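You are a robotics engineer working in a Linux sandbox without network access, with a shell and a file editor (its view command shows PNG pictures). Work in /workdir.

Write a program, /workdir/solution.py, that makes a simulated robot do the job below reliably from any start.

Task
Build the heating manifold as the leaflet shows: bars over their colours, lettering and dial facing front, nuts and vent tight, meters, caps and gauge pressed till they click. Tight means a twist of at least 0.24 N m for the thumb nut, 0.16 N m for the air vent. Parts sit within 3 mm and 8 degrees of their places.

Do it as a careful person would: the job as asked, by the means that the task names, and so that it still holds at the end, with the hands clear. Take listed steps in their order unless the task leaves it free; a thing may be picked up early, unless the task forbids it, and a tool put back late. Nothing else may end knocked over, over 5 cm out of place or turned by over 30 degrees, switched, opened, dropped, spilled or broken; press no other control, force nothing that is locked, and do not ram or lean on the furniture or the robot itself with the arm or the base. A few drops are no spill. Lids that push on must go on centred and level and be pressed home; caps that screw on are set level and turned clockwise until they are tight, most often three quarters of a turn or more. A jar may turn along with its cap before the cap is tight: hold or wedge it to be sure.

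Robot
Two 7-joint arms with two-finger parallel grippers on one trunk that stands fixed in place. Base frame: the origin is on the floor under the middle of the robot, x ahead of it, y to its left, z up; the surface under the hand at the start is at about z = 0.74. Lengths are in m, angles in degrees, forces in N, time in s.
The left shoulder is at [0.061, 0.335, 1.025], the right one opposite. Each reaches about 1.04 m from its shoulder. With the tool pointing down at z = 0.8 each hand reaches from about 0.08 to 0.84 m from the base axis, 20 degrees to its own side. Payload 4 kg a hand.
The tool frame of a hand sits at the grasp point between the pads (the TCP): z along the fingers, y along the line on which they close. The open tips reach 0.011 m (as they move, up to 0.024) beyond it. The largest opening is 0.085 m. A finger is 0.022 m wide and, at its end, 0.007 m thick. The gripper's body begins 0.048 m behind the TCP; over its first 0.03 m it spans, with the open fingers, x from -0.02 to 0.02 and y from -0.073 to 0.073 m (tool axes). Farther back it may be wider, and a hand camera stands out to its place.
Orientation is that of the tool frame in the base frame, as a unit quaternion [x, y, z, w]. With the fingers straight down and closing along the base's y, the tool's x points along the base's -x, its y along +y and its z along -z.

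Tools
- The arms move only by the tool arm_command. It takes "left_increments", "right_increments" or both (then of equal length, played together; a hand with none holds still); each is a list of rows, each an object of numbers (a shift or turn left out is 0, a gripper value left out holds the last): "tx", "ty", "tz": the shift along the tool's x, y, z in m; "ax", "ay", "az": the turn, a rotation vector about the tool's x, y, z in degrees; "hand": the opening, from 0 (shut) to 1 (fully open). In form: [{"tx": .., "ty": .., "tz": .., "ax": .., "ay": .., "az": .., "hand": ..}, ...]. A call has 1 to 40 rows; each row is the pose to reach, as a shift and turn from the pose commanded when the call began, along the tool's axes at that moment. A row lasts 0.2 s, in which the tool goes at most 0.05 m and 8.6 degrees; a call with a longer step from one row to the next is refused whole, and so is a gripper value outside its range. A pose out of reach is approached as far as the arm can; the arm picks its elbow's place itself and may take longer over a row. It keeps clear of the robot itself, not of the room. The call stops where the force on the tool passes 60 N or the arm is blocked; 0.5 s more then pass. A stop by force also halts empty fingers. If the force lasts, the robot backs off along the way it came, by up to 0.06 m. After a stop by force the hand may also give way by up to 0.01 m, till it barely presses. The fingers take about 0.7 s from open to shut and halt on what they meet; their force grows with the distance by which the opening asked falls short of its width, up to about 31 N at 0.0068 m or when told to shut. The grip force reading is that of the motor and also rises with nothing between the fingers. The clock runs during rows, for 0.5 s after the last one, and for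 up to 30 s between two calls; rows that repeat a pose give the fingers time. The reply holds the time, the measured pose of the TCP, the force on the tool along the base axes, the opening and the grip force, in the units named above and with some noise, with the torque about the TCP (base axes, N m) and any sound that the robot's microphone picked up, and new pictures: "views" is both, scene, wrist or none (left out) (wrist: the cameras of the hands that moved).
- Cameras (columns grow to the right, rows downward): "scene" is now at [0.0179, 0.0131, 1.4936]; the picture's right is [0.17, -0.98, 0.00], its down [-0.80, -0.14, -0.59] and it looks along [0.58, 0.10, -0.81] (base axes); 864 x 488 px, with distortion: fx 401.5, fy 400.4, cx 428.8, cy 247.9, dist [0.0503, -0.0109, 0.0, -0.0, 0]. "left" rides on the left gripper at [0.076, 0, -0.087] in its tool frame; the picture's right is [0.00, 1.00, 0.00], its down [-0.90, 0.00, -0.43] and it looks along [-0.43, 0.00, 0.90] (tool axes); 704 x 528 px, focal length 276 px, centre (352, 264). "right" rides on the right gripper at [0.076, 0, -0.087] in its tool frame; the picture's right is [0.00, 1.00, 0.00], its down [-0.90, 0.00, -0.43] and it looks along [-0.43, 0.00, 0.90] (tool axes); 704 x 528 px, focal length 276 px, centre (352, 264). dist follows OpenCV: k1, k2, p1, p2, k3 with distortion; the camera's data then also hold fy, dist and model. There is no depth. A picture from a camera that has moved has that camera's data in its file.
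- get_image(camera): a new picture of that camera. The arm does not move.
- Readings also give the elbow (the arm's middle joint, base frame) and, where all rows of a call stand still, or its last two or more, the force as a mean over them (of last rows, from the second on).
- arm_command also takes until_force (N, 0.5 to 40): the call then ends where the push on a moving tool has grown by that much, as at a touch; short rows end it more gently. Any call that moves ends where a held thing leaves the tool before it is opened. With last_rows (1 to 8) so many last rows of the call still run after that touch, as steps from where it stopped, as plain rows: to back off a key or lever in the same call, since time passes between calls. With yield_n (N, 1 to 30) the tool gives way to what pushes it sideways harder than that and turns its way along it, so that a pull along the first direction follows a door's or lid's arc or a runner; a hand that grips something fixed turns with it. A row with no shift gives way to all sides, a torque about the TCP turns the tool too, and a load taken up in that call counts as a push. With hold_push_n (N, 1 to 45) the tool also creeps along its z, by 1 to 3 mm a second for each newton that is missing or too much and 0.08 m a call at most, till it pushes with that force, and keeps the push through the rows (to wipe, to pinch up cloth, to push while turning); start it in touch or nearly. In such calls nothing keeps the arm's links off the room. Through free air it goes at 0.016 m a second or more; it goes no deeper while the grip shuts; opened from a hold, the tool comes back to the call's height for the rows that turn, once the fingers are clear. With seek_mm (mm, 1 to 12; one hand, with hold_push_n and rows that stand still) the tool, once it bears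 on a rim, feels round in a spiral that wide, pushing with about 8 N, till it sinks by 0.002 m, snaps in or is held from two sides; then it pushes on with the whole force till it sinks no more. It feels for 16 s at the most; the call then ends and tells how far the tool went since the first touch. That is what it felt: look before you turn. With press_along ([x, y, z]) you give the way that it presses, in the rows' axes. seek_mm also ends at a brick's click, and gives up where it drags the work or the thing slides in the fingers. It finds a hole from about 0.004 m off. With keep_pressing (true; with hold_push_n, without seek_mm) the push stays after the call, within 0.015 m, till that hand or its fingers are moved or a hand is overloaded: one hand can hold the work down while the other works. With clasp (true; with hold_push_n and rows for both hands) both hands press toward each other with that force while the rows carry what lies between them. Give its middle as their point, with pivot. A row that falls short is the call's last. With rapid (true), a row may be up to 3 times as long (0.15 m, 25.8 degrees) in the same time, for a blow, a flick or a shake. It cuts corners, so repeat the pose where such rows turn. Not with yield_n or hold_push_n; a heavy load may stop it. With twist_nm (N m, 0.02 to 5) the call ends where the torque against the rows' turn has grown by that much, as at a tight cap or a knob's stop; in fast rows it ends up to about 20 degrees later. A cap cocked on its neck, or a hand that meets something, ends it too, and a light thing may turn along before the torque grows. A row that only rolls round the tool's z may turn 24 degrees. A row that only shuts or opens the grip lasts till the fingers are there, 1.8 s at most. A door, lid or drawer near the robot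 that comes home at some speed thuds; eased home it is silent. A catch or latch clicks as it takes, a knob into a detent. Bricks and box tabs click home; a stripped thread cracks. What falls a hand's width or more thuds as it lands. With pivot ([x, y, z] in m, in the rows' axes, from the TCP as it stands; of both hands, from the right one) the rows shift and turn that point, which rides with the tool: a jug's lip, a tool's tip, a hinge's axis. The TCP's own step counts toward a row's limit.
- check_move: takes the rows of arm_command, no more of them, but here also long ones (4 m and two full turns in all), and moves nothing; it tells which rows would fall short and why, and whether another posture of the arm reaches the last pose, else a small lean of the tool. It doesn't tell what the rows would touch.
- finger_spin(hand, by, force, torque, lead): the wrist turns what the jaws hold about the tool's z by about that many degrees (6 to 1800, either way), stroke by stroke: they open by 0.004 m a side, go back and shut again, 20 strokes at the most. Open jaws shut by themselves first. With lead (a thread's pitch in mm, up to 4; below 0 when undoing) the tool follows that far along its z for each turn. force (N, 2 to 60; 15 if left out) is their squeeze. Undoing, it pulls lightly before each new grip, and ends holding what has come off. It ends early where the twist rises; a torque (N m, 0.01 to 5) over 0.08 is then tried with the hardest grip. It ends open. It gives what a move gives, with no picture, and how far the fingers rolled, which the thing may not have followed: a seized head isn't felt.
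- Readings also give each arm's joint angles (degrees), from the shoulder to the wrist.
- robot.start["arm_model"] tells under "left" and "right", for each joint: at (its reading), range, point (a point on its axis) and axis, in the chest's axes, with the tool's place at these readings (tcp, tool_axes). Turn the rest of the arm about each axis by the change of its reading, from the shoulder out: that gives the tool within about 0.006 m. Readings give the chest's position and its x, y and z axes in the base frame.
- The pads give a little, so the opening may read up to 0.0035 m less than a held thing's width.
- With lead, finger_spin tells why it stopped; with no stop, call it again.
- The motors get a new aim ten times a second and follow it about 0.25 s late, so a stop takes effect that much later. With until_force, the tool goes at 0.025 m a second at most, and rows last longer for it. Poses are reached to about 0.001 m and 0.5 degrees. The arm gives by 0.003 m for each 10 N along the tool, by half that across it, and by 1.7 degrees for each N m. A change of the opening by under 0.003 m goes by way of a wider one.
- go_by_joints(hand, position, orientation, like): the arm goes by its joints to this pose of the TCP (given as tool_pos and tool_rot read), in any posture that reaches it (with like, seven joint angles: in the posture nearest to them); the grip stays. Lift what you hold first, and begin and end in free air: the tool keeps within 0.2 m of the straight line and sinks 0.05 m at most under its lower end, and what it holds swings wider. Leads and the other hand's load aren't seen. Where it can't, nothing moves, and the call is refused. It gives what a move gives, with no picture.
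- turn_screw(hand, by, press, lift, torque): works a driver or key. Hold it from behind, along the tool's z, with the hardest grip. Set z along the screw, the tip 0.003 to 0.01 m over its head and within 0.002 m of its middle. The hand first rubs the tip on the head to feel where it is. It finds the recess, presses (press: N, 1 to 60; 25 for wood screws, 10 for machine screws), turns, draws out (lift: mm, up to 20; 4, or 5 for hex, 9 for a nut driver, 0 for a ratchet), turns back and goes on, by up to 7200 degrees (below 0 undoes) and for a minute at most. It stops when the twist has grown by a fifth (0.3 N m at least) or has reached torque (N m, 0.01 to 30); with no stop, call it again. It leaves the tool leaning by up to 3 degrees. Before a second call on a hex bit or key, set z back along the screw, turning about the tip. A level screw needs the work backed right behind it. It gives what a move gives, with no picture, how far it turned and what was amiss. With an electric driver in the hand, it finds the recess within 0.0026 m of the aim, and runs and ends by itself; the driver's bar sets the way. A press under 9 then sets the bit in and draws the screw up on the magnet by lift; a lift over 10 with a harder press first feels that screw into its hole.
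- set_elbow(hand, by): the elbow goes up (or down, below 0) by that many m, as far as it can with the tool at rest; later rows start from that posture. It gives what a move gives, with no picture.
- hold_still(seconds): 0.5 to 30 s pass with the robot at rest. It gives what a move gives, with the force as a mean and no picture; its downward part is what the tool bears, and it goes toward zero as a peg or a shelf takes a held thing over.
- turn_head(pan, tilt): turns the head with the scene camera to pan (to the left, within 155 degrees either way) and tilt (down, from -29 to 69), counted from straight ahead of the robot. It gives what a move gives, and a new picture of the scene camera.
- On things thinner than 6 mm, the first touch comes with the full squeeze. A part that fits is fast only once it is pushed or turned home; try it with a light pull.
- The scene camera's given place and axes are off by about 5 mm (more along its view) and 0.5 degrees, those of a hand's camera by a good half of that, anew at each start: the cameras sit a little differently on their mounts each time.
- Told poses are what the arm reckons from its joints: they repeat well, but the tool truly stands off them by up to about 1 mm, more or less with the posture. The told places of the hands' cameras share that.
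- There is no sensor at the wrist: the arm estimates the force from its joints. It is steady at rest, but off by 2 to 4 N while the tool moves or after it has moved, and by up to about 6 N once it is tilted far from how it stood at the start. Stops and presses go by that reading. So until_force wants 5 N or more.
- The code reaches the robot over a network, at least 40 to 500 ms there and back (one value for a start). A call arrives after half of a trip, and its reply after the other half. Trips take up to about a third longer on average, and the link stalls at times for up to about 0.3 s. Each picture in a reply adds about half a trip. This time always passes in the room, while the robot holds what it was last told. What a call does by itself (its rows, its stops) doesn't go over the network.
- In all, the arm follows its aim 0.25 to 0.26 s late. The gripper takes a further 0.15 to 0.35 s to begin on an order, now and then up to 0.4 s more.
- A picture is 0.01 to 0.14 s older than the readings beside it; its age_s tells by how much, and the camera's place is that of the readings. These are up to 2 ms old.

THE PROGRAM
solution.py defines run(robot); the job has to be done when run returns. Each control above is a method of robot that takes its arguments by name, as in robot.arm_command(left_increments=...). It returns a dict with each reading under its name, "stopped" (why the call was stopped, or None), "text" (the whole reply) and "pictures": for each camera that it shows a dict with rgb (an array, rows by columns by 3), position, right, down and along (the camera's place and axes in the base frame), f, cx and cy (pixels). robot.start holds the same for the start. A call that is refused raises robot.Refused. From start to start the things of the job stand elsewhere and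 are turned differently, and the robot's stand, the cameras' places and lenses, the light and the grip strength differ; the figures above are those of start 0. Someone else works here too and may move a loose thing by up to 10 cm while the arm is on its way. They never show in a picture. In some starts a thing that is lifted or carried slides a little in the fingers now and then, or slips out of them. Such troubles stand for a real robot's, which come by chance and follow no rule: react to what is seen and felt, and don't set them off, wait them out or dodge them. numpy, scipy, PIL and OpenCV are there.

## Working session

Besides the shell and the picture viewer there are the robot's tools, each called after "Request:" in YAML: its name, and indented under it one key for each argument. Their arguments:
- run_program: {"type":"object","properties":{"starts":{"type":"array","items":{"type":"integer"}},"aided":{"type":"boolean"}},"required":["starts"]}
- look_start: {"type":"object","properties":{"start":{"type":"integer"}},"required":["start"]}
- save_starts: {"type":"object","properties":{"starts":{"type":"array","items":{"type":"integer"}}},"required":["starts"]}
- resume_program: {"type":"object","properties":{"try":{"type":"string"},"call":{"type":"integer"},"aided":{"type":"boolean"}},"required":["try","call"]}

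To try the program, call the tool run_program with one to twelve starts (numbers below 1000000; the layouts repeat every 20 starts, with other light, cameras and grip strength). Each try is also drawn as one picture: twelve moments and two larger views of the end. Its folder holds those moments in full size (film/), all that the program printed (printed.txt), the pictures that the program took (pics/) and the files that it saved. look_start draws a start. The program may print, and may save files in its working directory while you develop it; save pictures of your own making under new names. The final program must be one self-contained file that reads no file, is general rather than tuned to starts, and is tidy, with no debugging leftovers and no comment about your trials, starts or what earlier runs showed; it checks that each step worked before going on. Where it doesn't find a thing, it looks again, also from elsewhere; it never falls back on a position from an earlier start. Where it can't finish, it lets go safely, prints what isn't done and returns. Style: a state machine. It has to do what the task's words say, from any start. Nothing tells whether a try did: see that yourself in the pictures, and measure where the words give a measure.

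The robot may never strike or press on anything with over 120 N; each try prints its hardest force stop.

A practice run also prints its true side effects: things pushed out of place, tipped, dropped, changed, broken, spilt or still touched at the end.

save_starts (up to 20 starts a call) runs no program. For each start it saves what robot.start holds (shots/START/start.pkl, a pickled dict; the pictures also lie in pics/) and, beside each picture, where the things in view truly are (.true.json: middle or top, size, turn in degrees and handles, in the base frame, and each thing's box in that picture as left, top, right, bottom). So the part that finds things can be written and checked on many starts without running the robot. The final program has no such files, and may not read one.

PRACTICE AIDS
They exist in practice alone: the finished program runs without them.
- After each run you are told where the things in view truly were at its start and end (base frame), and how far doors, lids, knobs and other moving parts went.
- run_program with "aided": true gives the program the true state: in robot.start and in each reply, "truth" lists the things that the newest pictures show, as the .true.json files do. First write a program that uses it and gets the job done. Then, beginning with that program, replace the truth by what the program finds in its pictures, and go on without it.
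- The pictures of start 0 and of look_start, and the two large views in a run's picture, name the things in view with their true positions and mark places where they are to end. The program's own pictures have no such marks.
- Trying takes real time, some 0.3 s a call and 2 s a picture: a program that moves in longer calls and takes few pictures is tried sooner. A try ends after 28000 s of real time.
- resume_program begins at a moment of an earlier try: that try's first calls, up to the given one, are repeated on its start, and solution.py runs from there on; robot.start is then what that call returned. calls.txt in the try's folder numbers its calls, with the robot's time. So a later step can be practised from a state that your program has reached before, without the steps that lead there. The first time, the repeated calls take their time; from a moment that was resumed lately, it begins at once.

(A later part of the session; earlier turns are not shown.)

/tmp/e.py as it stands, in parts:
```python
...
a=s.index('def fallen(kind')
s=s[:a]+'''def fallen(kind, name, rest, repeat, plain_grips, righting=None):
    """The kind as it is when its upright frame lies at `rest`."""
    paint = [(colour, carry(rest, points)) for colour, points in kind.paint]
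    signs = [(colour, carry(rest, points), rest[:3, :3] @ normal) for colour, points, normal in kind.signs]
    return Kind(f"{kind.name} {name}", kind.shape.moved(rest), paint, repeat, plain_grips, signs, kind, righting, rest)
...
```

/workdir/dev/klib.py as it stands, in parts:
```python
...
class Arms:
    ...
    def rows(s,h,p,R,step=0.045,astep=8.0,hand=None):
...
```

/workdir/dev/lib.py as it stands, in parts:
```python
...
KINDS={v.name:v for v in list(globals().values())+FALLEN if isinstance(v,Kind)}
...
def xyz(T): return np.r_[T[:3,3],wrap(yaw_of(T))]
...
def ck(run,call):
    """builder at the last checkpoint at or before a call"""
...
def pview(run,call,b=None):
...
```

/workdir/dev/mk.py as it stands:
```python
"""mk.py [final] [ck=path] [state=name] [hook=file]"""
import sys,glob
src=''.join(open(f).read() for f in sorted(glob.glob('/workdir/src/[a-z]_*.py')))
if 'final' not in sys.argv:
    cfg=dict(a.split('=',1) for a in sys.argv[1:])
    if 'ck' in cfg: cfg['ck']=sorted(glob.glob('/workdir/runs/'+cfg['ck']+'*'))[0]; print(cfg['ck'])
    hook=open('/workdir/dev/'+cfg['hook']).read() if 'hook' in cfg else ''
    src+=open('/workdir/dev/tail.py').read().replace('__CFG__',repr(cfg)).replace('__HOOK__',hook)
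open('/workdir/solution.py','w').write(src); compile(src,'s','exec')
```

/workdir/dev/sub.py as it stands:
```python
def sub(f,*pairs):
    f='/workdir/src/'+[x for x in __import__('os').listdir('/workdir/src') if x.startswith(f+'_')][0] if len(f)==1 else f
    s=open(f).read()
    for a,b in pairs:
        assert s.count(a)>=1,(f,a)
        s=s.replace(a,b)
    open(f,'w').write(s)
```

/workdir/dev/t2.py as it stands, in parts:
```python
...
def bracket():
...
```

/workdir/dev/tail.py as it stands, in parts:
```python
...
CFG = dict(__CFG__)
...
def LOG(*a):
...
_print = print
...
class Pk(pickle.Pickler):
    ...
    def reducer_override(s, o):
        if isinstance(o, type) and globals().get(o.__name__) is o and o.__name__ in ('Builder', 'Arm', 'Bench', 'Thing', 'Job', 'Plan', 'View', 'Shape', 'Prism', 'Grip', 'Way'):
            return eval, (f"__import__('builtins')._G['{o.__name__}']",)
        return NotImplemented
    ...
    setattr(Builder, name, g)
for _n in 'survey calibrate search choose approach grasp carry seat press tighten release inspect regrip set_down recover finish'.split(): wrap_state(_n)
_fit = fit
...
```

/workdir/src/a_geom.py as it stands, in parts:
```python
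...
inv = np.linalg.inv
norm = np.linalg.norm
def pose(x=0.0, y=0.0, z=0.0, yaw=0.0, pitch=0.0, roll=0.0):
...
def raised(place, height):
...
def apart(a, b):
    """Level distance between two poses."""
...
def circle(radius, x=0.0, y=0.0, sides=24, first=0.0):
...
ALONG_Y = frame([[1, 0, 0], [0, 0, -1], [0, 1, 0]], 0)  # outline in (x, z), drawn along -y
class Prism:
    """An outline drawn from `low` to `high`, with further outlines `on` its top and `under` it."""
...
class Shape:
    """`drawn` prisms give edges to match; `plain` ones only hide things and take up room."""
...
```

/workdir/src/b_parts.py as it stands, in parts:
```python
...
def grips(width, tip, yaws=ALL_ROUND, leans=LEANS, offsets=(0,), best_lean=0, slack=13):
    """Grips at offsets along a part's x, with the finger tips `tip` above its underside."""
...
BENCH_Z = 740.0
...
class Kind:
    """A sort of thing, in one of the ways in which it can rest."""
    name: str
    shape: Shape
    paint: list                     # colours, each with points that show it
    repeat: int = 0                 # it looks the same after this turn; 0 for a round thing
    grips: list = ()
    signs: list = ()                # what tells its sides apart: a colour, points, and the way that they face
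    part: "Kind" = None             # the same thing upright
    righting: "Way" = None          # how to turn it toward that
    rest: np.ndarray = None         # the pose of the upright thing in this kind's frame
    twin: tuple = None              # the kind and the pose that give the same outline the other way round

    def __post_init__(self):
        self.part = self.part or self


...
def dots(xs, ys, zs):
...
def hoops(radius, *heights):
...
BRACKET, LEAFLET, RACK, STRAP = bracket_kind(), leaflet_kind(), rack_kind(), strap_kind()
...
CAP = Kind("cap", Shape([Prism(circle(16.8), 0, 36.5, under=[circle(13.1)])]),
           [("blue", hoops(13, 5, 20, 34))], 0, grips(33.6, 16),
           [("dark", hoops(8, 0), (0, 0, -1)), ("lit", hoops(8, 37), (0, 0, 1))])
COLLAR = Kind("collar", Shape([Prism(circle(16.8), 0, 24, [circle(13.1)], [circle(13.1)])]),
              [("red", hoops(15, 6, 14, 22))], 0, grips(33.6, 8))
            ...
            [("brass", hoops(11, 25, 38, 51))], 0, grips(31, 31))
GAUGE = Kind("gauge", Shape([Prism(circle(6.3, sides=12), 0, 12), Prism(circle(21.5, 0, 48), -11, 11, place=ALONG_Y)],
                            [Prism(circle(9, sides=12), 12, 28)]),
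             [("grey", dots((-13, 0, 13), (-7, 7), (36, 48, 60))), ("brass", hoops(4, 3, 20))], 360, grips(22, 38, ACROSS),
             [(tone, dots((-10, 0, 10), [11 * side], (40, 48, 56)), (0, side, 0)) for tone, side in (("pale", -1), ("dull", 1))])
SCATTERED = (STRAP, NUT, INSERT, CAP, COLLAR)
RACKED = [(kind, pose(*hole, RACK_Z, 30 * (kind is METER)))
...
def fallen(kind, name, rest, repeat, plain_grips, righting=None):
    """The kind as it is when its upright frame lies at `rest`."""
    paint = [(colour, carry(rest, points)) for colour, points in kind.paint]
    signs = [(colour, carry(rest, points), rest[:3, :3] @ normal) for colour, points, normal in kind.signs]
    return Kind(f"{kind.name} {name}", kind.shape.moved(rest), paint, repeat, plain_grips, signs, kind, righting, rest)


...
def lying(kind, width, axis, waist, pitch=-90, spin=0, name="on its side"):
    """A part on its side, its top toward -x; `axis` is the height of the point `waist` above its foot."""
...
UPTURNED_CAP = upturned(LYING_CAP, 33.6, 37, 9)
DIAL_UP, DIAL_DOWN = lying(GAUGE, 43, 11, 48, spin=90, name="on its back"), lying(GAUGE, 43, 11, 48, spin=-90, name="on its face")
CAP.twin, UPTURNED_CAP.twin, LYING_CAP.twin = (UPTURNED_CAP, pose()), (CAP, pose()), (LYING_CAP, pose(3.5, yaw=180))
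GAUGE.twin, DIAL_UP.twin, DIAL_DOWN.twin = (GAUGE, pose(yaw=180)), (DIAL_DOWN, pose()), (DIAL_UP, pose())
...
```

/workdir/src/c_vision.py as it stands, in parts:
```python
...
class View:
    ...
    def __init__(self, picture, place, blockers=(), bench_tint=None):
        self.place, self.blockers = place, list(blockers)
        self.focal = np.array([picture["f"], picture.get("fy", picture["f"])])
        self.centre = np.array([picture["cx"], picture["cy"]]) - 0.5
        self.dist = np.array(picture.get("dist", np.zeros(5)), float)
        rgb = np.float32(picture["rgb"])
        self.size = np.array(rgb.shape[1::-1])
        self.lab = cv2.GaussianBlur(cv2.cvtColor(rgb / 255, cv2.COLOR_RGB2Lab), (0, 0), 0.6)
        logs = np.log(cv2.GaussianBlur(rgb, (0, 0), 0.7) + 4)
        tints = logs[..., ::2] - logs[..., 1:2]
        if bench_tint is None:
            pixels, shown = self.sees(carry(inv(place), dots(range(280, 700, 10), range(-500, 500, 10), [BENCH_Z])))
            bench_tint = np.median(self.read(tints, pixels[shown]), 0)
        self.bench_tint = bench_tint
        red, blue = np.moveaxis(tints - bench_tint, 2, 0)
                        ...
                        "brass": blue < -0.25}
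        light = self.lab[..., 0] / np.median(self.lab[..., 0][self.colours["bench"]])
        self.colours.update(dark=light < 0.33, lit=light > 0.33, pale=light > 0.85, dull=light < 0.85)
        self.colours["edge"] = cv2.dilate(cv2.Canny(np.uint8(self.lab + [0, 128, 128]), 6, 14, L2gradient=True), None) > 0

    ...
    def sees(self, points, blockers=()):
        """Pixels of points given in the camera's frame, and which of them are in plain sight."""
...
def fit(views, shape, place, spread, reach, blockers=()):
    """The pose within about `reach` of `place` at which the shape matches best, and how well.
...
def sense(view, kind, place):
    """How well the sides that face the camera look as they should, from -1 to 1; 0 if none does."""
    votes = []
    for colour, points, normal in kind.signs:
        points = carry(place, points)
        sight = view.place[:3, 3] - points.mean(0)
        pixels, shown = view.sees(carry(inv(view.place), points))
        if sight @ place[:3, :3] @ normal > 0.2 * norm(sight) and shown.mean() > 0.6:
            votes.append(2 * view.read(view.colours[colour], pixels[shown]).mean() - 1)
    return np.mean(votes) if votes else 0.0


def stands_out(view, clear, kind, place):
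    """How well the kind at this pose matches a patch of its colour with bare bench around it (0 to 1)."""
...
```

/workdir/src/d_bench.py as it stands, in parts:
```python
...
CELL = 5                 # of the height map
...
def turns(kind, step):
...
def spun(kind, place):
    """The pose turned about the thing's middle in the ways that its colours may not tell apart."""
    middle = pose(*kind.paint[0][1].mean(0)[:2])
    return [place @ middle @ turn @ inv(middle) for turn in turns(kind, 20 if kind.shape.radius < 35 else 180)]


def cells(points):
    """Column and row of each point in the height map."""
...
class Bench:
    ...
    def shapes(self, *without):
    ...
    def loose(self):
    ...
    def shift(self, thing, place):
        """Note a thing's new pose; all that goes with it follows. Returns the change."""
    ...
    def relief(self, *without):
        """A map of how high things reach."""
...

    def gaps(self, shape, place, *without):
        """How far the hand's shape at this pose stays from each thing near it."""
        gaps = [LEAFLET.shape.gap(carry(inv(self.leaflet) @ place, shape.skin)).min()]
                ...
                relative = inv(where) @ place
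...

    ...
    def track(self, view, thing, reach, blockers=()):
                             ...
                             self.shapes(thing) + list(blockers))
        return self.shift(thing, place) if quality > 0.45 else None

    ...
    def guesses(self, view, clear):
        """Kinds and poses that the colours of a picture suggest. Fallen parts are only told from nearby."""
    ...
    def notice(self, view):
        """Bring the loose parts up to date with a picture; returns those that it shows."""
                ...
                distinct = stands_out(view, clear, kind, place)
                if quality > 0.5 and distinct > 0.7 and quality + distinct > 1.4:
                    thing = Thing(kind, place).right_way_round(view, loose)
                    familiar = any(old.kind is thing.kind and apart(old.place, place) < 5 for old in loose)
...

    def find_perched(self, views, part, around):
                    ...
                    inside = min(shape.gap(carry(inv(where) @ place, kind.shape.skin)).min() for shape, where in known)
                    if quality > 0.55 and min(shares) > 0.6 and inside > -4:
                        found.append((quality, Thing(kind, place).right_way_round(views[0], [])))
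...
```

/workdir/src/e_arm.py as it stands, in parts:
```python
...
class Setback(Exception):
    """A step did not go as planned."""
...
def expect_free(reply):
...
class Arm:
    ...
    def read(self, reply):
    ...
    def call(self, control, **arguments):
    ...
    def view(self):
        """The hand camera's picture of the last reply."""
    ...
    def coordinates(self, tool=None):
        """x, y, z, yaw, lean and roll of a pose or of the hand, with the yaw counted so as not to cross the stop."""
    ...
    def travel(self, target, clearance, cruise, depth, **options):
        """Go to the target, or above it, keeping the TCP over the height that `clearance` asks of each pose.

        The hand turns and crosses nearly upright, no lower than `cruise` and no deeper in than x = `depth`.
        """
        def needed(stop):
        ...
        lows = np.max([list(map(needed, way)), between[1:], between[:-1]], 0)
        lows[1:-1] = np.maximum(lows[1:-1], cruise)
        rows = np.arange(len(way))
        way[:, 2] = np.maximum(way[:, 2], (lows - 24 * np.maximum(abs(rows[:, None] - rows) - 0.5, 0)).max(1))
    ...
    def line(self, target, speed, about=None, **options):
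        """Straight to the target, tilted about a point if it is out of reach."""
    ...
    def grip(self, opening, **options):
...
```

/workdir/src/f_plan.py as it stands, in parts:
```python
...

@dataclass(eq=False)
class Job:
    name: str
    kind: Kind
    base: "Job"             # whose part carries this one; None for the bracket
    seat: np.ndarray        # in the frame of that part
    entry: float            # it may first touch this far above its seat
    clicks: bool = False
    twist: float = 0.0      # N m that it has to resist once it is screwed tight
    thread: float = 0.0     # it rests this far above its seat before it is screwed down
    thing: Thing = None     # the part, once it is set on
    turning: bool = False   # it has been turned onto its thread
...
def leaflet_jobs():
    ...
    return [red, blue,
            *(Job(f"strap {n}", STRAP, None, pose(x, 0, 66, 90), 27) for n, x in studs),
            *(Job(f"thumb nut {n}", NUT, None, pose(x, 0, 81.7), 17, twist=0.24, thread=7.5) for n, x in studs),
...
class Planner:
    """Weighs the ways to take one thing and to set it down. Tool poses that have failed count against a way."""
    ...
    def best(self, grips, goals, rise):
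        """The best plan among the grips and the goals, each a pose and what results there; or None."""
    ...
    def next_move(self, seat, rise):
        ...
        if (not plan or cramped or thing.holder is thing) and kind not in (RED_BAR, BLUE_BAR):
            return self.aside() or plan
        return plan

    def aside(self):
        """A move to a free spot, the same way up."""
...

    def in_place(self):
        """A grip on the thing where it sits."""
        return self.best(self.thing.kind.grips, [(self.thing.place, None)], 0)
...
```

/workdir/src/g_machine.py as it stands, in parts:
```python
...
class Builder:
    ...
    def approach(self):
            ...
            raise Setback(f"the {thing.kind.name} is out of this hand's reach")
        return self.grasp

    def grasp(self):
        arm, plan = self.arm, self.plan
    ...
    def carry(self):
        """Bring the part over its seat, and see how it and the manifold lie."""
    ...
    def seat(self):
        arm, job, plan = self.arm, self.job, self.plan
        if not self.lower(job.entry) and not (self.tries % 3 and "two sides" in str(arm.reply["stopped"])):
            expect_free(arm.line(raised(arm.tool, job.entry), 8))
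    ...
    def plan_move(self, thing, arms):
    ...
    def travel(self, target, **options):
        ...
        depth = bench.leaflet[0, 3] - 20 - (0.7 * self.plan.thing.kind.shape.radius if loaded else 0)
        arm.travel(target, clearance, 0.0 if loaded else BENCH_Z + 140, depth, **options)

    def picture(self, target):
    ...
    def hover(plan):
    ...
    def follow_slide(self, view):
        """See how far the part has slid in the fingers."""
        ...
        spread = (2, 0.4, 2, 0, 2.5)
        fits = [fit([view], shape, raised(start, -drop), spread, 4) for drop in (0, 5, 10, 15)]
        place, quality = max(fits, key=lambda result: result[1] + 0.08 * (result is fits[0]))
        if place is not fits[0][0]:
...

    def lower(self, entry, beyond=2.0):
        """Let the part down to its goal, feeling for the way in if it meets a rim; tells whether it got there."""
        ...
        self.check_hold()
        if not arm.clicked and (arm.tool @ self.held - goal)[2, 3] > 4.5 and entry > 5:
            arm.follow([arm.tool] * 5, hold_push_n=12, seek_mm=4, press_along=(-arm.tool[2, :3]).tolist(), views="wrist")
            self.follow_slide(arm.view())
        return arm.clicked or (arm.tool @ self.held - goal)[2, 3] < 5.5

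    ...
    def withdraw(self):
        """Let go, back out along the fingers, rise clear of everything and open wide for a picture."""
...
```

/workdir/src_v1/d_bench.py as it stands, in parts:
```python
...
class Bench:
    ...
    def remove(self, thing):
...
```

View /tmp/a.png

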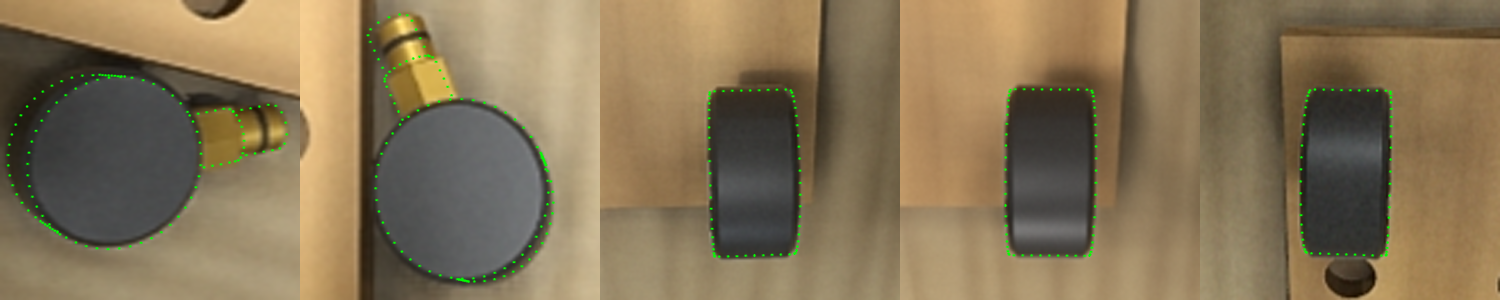

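```bash
cd /workdir; python3 - <<'E'
import sys; sys.path.insert(0,'dev')
from sub import sub
# ---- signs
sub('b',
("""    signs: list = ()                # what tells its sides apart: a colour, points, and the way that they face
""","""    signs: list = ()                # the faces that tell its sides apart
"""),
("""@dataclass(eq=False)
class Way:""","""@dataclass(eq=False)
class Sign:
    \"\"\"A face at z = 0 of `place`, and how light its middle is beside its rim or, with no rim, beside the bench.\"\"\"
    place: np.ndarray
    rim: float
    least: float = 0.0
    most: float = np.inf


@dataclass(eq=False)
class Way:"""),
("""           [("dark", hoops(8, 0), (0, 0, -1)), ("lit", hoops(8, 37), (0, 0, 1))])
""","""           [Sign(pose(pitch=180), 14.5, most=0.78), Sign(pose(z=37), 14.5, least=0.78)])
"""),
("""GAUGE = Kind("gauge", Shape([Prism(circle(6.3, sides=12), 0, 12), Prism(circle(21.5, 0, 48), -11, 11, place=ALONG_Y)],
                            [Prism(circle(9, sides=12), 12, 28)]),
""","""GAUGE = Kind("gauge", Shape([Prism(circle(6.3, sides=12), 0, 12), Prism(circle(8, sides=12), 12, 26),
                             Prism(circle(22.8, 0, 48), -11, 11, place=ALONG_Y)]),
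"""),
("""             [(tone, dots((-10, 0, 10), [11 * side], (40, 48, 56)), (0, side, 0)) for tone, side in (("pale", -1), ("dull", 1))])
""","""             [Sign(pose(0, -11, 48, roll=90), 0, least=0.95), Sign(pose(0, 11, 48, roll=-90), 0, most=0.95)])
"""),
("""    signs = [(colour, carry(rest, points), rest[:3, :3] @ normal) for colour, points, normal in kind.signs]
""","""    signs = [replace(sign, place=rest @ sign.place) for sign in kind.signs]
"""),
("""DIAL_UP, DIAL_DOWN = lying(GAUGE, 43, 11, 48, spin=90, name="on its back"), lying(GAUGE, 43, 11, 48, spin=-90, name="on its face")
""","""DIAL_UP = lying(GAUGE, 45.5, 11, 48, spin=90, name="on its back")
DIAL_DOWN = lying(GAUGE, 45.5, 11, 48, spin=-90, name="on its face")
"""))
sub('c',
("""        light = self.lab[..., 0] / np.median(self.lab[..., 0][self.colours["bench"]])
        self.colours.update(dark=light < 0.33, lit=light > 0.33, pale=light > 0.85, dull=light < 0.85)
""","""        self.light = self.lab[..., 0] / np.median(self.lab[..., 0][self.colours["bench"]])
"""),
("""    for colour, points, normal in kind.signs:
        points = carry(place, points)
        sight = view.place[:3, 3] - points.mean(0)
        pixels, shown = view.sees(carry(inv(view.place), points))
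        if sight @ place[:3, :3] @ normal > 0.2 * norm(sight) and shown.mean() > 0.6:
            votes.append(2 * view.read(view.colours[colour], pixels[shown]).mean() - 1)
    return np.mean(votes) if votes else 0.0
""","""    for sign in kind.signs:
        face = inv(view.place) @ place @ sign.place
        facing = -face[:3, 2] @ face[:3, 3] / norm(face[:3, 3])
        pixels, shown = view.sees(carry(face, np.r_[hoops(4, 0), hoops(8, 0), hoops(sign.rim, 0)]))
        light = view.read(view.light, pixels)
        ratio = np.median(light[:16]) / (np.median(light[16:]) if sign.rim else 1)
        if facing > 0.15 and shown.mean() > 0.8:
            votes.append(min(1, (facing - 0.15) / 0.3) * np.clip(min(ratio - sign.least, sign.most - ratio) / 0.15, -1, 1))
    return np.mean(votes) if votes else 0.0
"""))
sub('b',("""    least: float = 0.0
    most: float = np.inf""","""    least: float = -np.inf
    most: float = np.inf"""))
# ---- seeds, thresholds
sub('d',
("""    \"\"\"The pose turned about the thing's middle in the ways that its colours may not tell apart.\"\"\"
    middle = pose(*kind.paint[0][1].mean(0)[:2])
    return [place @ middle @ turn @ inv(middle) for turn in turns(kind, 20 if kind.shape.radius < 35 else 180)]
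""","""    \"\"\"The pose changed about the thing's middle in the ways that its colours may not tell apart.\"\"\"
    middle, changes = pose(*kind.paint[0][1].mean(0)[:2]), turns(kind, 20)
    if kind.repeat and kind.shape.radius > 35:
        nudges = (pose(), pose(6), pose(-6), pose(yaw=400 / kind.shape.radius), pose(yaw=-400 / kind.shape.radius))
        changes = [turn @ nudge for turn in turns(kind, 180) for nudge in nudges]
    return [place @ middle @ change @ inv(middle) for change in changes]
"""),
("return self.shift(thing, place) if quality > 0.45 else None","return self.shift(thing, place) if quality > 0.38 else None"),
("quality > 0.55 and min(shares) > 0.6 and inside > -4","quality > 0.65 and min(shares) > 0.6 and inside > -4"),
("""                if quality > 0.5 and distinct > 0.7 and quality + distinct > 1.4:
""","""                least = 0.6 if kind.part is STRAP and STRAP in self.astray else 0.7
                if quality > 0.5 and distinct > least and quality + distinct > least + 0.7:
"""),
("""    def gaps(self, shape, place, *without):
""","""    def way_out(self, thing):
        \"\"\"The pose nearby at which a thing has the most room on the level that it rests on.\"\"\"
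        room = CELL * cv2.distanceTransform(np.uint8(self.relief(thing) < thing.place[2, 3] + 5), cv2.DIST_L2, 5)
        outline = carry(thing.place, thing.kind.shape.skin)
        shifts = np.vstack([hoops(distance, 0) @ pose(yaw=yaw)[:3, :3] for distance in (15, 25, 40) for yaw in (0, 15, 30)])
        scores = [min(room[tuple(cells(outline + shift).T[::-1])].min(), 35) - 0.1 * norm(shift) for shift in shifts]
        return pose(*shifts[np.argmax(scores)]) @ thing.place

    def gaps(self, shape, place, *without):
"""))
sub('f',
("""            return self.aside() or plan
        return plan
""","""            return self.aside() or plan or self.to_drag()
        return plan
"""),
("""    def in_place(self):
""","""    def to_drag(self):
        \"\"\"For a thing that leaves no room for a grip: the shut fingers press on its top and draw it into the open.\"\"\"
        kind, goal = self.thing.kind, self.bench.way_out(self.thing)
        touches = grips(0, kind.shape.corners[:, 2].max(), leans=(0, 15, -15), slack=0)
        middle = pose(*kind.paint[0][1].mean(0)[:2])
        return self.best([replace(grip, place=middle @ grip.place) for grip in touches], [(goal, self.thing)], 15)

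    def in_place(self):
"""),
("""    clicks: bool = False
""","""    short: float = 4.5      # and it is on once it is this near
    clicks: bool = False
"""),
("pose(x, 0, 66, 90), 27)","pose(x, 0, 66, 90), 27, 2.0)"))
sub('g',
("""        return self.grasp

""","""        return self.grasp if self.plan.grip.width else self.drag

    def drag(self):
        \"\"\"Draw a part away from what hems it in.\"\"\"
        arm, plan = self.arm, self.plan
        tool = plan.thing.place @ plan.grip.place
        self.travel(self.hover(plan))
        arm.grip(0)
        self.inside = True
        expect_free(arm.line(raised(tool, 8), 10))
        arm.line(raised(tool, -8), 2.5, until_force=6)
        arm.line(plan.goal @ inv(plan.thing.place) @ arm.tool, 3, hold_push_n=7)
        plan.thing.place, self.failed = plan.goal, []
        self.tries += 1
        self.withdraw()
        return self.choose

"""),
("if not self.lower(job.entry) and","if not self.lower(job.entry, job.short) and"),
("    def lower(self, entry, beyond=2.0):","    def lower(self, entry, short=4.5, beyond=2.0):"),
("(arm.tool @ self.held - goal)[2, 3] > 4.5 and entry > 5","(arm.tool @ self.held - goal)[2, 3] > short and entry > 5"),
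("(arm.tool @ self.held - goal)[2, 3] < 5.5","(arm.tool @ self.held - goal)[2, 3] < short + 1"),
("""        fits = [fit([view], shape, raised(start, -drop), spread, 4) for drop in (0, 5, 10, 15)]
""","""        seeds = [raised(start, -drop) for drop in (0, 5, 10, 15)] + [start @ pose(x) for x in (-6, 6)]
        fits = [fit([view], shape, seed, spread, 4) for seed in seeds]
"""),
("""        arm.travel(target, clearance, 0.0 if loaded else BENCH_Z + 140, depth, **options)
""","""        arm.travel(target, clearance, None if loaded else BENCH_Z + 140, depth, **options)
"""))
sub('e',
("""        The hand turns and crosses nearly upright, no lower than `cruise` and no deeper in than x = `depth`.
""","""        The hand turns and crosses nearly upright, no deeper in than x = `depth`, and no lower than `cruise`;
        where that is None, as low as may be.
"""),
("""        lows[1:-1] = np.maximum(lows[1:-1], cruise)
""","""        if cruise is None:
            lows[-1], way[1:, 2] = there[2], min(here[2], there[2])
        else:
            lows[1:-1] = np.maximum(lows[1:-1], cruise)
"""))
E
grep -n "def travel" -A32 src/e_arm.py
```

```text
136:    def travel(self, target, clearance, cruise, depth, **options):
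137-        """Go to the target, or above it, keeping the TCP over the height that `clearance` asks of each pose.
138-
139-        The hand turns and crosses nearly upright, no deeper in than x = `depth`, and no lower than `cruise`;
140-        where that is None, as low as may be.
141-        """
142-        def needed(stop):
143-            return clearance(self.within_reach(tool_pose(*stop[:2], max(stop[2], BENCH_Z + 150), *stop[3:]))[0])
144-
145-        self.raise_elbow()
146-        here, there = self.coordinates(), self.coordinates(target)
147-        there[2] = max(there[2], needed(there))
148-        corners = [np.r_[min(depth, stop[0]), stop[1:4], np.clip(stop[4:], -15, 15)] for stop in (here, there)]
149-        if norm((there - here)[:2]) < 50 and abs(wrap(there[3] - here[3])) < 20:
150-            corners, cruise, there[3] = [], 0.0, here[3] + wrap(there[3] - here[3])
151-        way = course([here, *corners, there], 38)
152-        between = [0.0, *map(needed, (way[1:] + way[:-1]) / 2), 0.0]
153-        lows = np.max([list(map(needed, way)), between[1:], between[:-1]], 0)
154-        if cruise is None:
155-            lows[-1], way[1:, 2] = there[2], min(here[2], there[2])
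156-        else:
157-            lows[1:-1] = np.maximum(lows[1:-1], cruise)
158-        rows = np.arange(len(way))
159-        way[:, 2] = np.maximum(way[:, 2], (lows - 24 * np.maximum(abs(rows[:, None] - rows) - 0.5, 0)).max(1))
160-        stops = [*course([here, way[0]], 38)[1:], *way[1:], *course([way[-1], there], 38)[1:]]
161-        poses = thinned([self.tool] + [self.within_reach(tool_pose(*stop))[0] for stop in stops])
162-        expect_free(self.follow(poses, **options))
163-        if not alike(self.tool, poses[-1], 9, 3):
164-            raise Setback(f"the {self.side} arm fell short of its goal")
165-
166-    def line(self, target, speed, about=None, **options):
167-        """Straight to the target, tilted about a point if it is out of reach."""
168-        here, there = self.coordinates(), self.coordinates(self.within_reach(target, about)[0])
```

```bash
cd /workdir; python3 dev/mk.py; grep -n "def drag\|def to_drag\|def way_out\|class Sign\|cruise is None\|short" solution.py | head -20
```

```text
267:class Sign:
736:    def way_out(self, thing):
1020:        if cruise is None:
1030:            raise Setback(f"the {self.side} arm fell short of its goal")
1059:    short: float = 4.5      # and it is on once it is this near
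1199:    def to_drag(self):
1387:    def drag(self):
1426:        if not self.lower(job.entry, job.short) and not (self.tries % 3 and "two sides" in str(arm.reply["stopped"])):
1719:    def lower(self, entry, short=4.5, beyond=2.0):
1727:        if not arm.clicked and (arm.tool @ self.held - goal)[2, 3] > short and entry > 5:
1730:        return arm.clicked or (arm.tool @ self.held - goal)[2, 3] < short + 1
```

```bash
cd /workdir; python3 - <<'E'
import sys; sys.path.insert(0,'dev')
from sub import sub
sub('e',("""            lows[-1], way[1:, 2] = there[2], min(here[2], there[2])
""","""            lows[0], lows[-1], way[:, 2] = max(lows[0], here[2]), there[2], min(here[2], there[2])
"""))
E
cat > dev/h_mix.py <<'E'
import random
DROP = dict(done=set(), drag=set(), armed=None, searches=0, rng=None)
_carry0, _follow0, _search0, _choose1, _move0, _seton0 = Builder.carry, Arm.follow, Builder.search, Builder.choose, Builder.plan_move, Builder.set_on
def rng(self):
    if DROP['rng'] is None: DROP['rng'] = random.Random(int(self.bench.bracket.place[0, 3]) + int(CFG.get('seed', 0)))
    return DROP['rng']
def carry_(self):
    chance = dict(e.split(':') for e in CFG.get('p', '').split(',') if e)
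    p = next((float(v) for k, v in chance.items() if k in self.job.name), 0 if 'bar' in self.job.name else float(CFG.get('rest', 0.3)))
    if self.job.name not in DROP['done']:
        DROP['done'].add(self.job.name); DROP['searches'] = 0
        if rng(self).random() < p: DROP['armed'] = self
    return _carry0(self)
def follow_(self, poses, opening=None, **options):
    b = DROP['armed']
    if b is None: return _follow0(self, poses, opening, **options)
    DROP['armed'] = None
    k = min(rng(b).randrange(3, 12), len(poses) - 1)
    poses = (poses + [poses[-1]] * 3)[:k + 3]; rows = []
    for i, tool in enumerate(poses[:40]):
        step = inv(self.tool) @ tool; turn = Rotation.from_matrix(step[:3, :3]).as_rotvec(degrees=True)
        rows.append(dict(zip(("tx", "ty", "tz", "ax", "ay", "az"), map(float, [*step[:3, 3] / 1000, *turn]))))
        if i >= k - 2: rows[-1]['hand'] = min(1.0, (b.plan.grip.width + 6) / 85)
    self.call("arm_command", **{self.side + "_increments": rows})
    self.grip(0)
    LOG('>> HOOK drop', b.job.name, np.round(poses[k][:3, 3]).tolist())
    raise Setback('slip')
def skip(self, why):
    print('HOOK skip', self.job.name, why); self.jobs.remove(self.job); self.tries, self.failed, self.spots, self.clues = 0, [], None, []
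    DROP['searches'] = 0
def search_(self):
    DROP['searches'] += 1
    if DROP['searches'] > 9 and self.job.name in DROP['done']:
        skip(self, 'not found'); return self.choose
    return _search0(self)
def choose_(self):
    if self.job and self.job in self.jobs and self.tries >= 11: skip(self, 'tries')
    return _choose1(self)
def move_(self, thing, arms):
    key = (self.job.name, thing.kind.name)
    if key not in DROP['drag'] and not thing.holder:
        DROP['drag'].add(key)
        if rng(self).random() < float(CFG.get('drag', 0)) * (3 if thing.kind.rest is not None else 1): DROP['want'] = key
    if DROP.get('want') == key:
        plan = Planner(self.bench, arms, thing, self.failed).to_drag()
        if plan:
            if len(arms) == 1: DROP['want'] = None; LOG('>> HOOK drag', thing.kind.name, xyz(thing.place), 'to', xyz(plan.goal))
            return plan
    return _move0(self, thing, arms)
def seton_(self, thing):
    _seton0(self, thing)
    if self.job.twist and not CFG.get('tight'): self.job.fast = True
def print(*a): LOG('>>', *a); ('HOOK skip' in str(a[0]) or 'Traceback' in str(a[0]) or str(a[0]).startswith(('Not done', 'The man'))) and _print(*a)
Builder.carry, Arm.follow, Builder.search, Builder.choose, Builder.plan_move, Builder.set_on = carry_, follow_, search_, choose_, move_, seton_
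E
sed -i "s/'survey calibrate search choose approach grasp/'survey calibrate search choose approach drag grasp/; s/'Grip', 'Way')/'Grip', 'Way', 'Sign')/" dev/tail.py
cat > /tmp/x.py <<'E'
exec(open('/workdir/dev/lib.py').read())
for k,at in ((274,(585,-143)),(275,(585,-143)),(289,(358,108)),(292,(358,108)),(308,(360,-110)),(325,(363,-109)),(340,(360,110)),(363,(360,110))):
    v,B=pview('023_start200',k); b=B.bench; b.astray={CAP}; b.things=[t for t in b.things if apart(t.place,pose(*at))>20]
    print(k,[(t.kind.name,xyz(t.place).round(),round(sense(v,t.kind,t.place),2)) for t in b.notice(v) if apart(t.place,pose(*at))<20])
v,B=pview('023_start214',75); t=time.time(); print([(t.kind.name,xyz(t.place)) for t in B.bench.notice(v) if t.kind is STRAP],time.time()-t)
for k in (96,97):
    v,B=pview('023_start215',k); print([(t.kind.name,xyz(t.place)) for t in B.bench.notice(v) if t.kind.part is STRAP])
v,B=pview('023_start214',82); B.arm.width=20; B.arm.tool=v.tool; h=B.held; B.follow_slide(v); print('slide',xyz(inv(h)@B.held))
for k in (499,500):
    v,B=pview('023_start207',k); F=[t for t in B.bench.notice(v) if t.kind.part is GAUGE]; print([(t.kind.name,xyz(t.place)) for t in F])
B=ck('023_start207',503); t=[t for t in B.bench.things if t.kind.part is GAUGE][0]; t0=time.time(); p=B.plan_move(t,B.arms); print(p.arm.side,p.grip.width,xyz(p.goal),p.arm.coordinates(t.place@p.grip.place),time.time()-t0)
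E
(timeout 560 python3 dev/t10.py > /tmp/t10.out 2>&1 &); timeout 500 python3 /tmp/x.py; sleep 45; cat /tmp/t10.out
```

```text
274 [('cap on its side', array([ 585., -145.,  740.,   91.]), np.float64(0.01))]
275 []
289 [('cap on its side', array([ 359.,  111.,  740., -120.]), np.float64(0.42))]
292 []
308 [('cap upside down', array([ 361., -110.,  740.,    0.]), np.float32(1.0))]
325 [('cap on its side', array([ 362., -108.,  740.,    0.]), np.float32(0.92))]
340 [('cap upside down', array([360., 110., 740.,   0.]), np.float32(1.0))]
363 [('cap on its side', array([363., 115., 740.,  -1.]), np.float32(1.0))]
[] 2.5574796199798584
[]
[]
slide [ 6.78 -0.12 -0.26  0.  ]
[]
[('gauge on its face', array([ 667.32, -280.94,  740.  ,  -65.36]))]
right 0 [ 626.85 -283.53  740.    -58.89] [ 666.85 -283.53  785.99  181.11   -0.      0.  ] 4.153353929519653
{'strap': (17, array([ 1.2,  1.2, 19.6])), 'thumb nut': (14, array([0.6, 0.7, 0.8])), 'insert': (15, array([0.5, 1.6, 1.9])), 'cap': (7, array([0.1, 0.1, 0.6])), 'collar': (3, array([0.1, 0.2, 0.2]))} 0.5200546341282981
```

```bash
cd /workdir; cat > dev/why.py <<'E'
def why(v,b,at,r=30):
    known,clear=b.shapes(*b.loose()),b.clear(v,*b.loose()); out=[]
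    for kind,place in [(o.kind,o.place) for o in b.loose()]+[*b.guesses(v,clear)]:
        if apart(place,pose(*at))<r:
            whole=v.sees(carry(inv(v.place)@place,kind.shape.skin[::3]))[1].mean(); s0=stands_out(v,clear,kind,place)
            p,q=fit([v],kind.shape,place,(3,3,0,10*bool(kind.repeat)),4,known); out.append((round(q+stands_out(v,clear,kind,p),2),kind.name,xyz(p).round(1)[[0,1,3]].tolist(),'whole %.2f s0 %.2f q %.2f'%(whole,s0,q)))
    seen=set()
    for o in sorted(out,reverse=True):
        if o[1] not in seen: print('   ',*o); seen.add(o[1])
    if not out: print('    no guess')
E
cat > /tmp/x.py <<'E'
exec(open('/workdir/dev/lib.py').read()); exec(open('/workdir/dev/why.py').read())
for k,at in ((275,(585,-143)),(292,(358,108))):
    v,B=pview('023_start200',k); b=B.bench; b.astray={CAP}; b.things=[t for t in b.things if apart(t.place,pose(*at))>20]; print(k); why(v,b,at)
v,B=pview('023_start214',75); print(214); why(v,B.bench,(241,423))
for k in (96,97):
    v,B=pview('023_start215',k); print(k,B.bench.astray and 1); why(v,B.bench,(515,423))
v,B=pview('023_start207',499); print(499); why(v,B.bench,(667,-281))
E
timeout 500 python3 /tmp/x.py
```

```text
275
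    1.17 cap upside down [586.0, -141.9, -0.0] whole 1.00 s0 0.70 q 0.40
    1.16 cap on its side [586.2, -138.1, -3.4] whole 1.00 s0 0.62 q 0.50
    1.13 cap [585.8, -143.6, 0.0] whole 1.00 s0 0.75 q 0.39
292
    1.18 cap [363.6, 118.7, -0.0] whole 1.00 s0 0.81 q 0.38
214
    1.65 strap upside down [241.3, 423.1, 74.3] whole 1.00 s0 0.88 q 0.70
    1.58 strap [241.4, 422.9, 74.4] whole 1.00 s0 0.94 q 0.64
    0.78 strap on its side [234.6, 414.7, -105.6] whole 1.00 s0 0.54 q 0.23
96 1
    1.39 strap on its side [512.8, 424.4, 147.9] whole 0.64 s0 0.63 q 0.68
    0.86 strap [515.8, 429.0, 149.6] whole 0.64 s0 0.40 q 0.42
    0.77 thumb nut [520.7, 409.5, -0.0] whole 0.90 s0 0.57 q 0.23
    0.73 strap upside down [509.3, 426.2, 144.8] whole 0.68 s0 0.45 q 0.21
97 1
    1.3 strap on its side [519.4, 431.5, 147.7] whole 0.99 s0 0.59 q 0.49
    0.79 strap [507.5, 421.9, 103.9] whole 0.74 s0 0.58 q 0.20
    0.78 strap upside down [507.5, 426.1, 105.2] whole 0.72 s0 0.58 q 0.20
499
    0.81 gauge on its back [681.7, -279.4, -91.0] whole 1.00 s0 0.59 q 0.22
    0.78 thumb nut [659.2, -282.6, -0.0] whole 1.00 s0 0.21 q 0.29
    0.47 strap [641.4, -281.3, -178.0] whole 1.00 s0 0.33 q 0.13
```

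```bash
cd /workdir; cat > /tmp/x.py <<'E'
exec(open('/workdir/dev/lib.py').read())
UP=KINDS['strap upside down']
v,B=pview('023_start214',75); b=B.bench; clear=b.clear(v,*b.loose())
print([(k.name,xyz(p).round()) for k,p in b.guesses(v,clear) if k.part is STRAP and apart(p,pose(241,423))<30][::5])
P=pose(241.4,422.9,740,74.4)
for kind in (STRAP,UP):
    print(kind.name,[(x,round((inv(P)@p)[0,3],1),round(float(q),2),round(float(stands_out(v,clear,kind,p)),2)) for x in (-9,-6,-3,0,3,6,9) for p,q in [fit([v],kind.shape,P@pose(x),(3,3,0,10),4)]])
E
timeout 500 python3 /tmp/x.py
```

```text
[('strap', array([245., 421., 740.,  68.])), ('strap on its side', array([ 234.,  413.,  740., -100.])), ('strap on its side', array([235., 413., 740.,  80.])), ('strap upside down', array([239., 416., 740.,  72.]))]
strap [(-9, np.float64(-7.8), 0.55, 0.88), (-6, np.float64(-5.0), 0.57, 0.88), (-3, np.float64(0.0), 0.64, 0.94), (0, np.float64(0.0), 0.63, 0.94), (3, np.float64(2.6), 0.65, 0.93), (6, np.float64(6.8), 0.84, 0.95), (9, np.float64(6.8), 0.84, 0.95)]
strap upside down [(-9, np.float64(-9.0), 0.51, 0.89), (-6, np.float64(-8.0), 0.53, 0.88), (-3, np.float64(0.2), 0.7, 0.96), (0, np.float64(0.2), 0.71, 0.95), (3, np.float64(4.4), 0.61, 0.94), (6, np.float64(4.5), 0.61, 0.94), (9, np.float64(6.9), 0.59, 0.88)]
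```

```bash
cd /workdir && ls && wc -l src/*
```

```text
dev
pics
runs
shots
solution.py
src
src_v1
start0
  178 src/a_geom.py
  244 src/b_parts.py
  202 src/c_vision.py
  242 src/d_bench.py
  181 src/e_arm.py
  176 src/f_plan.py
  538 src/g_machine.py
 1761 total
```

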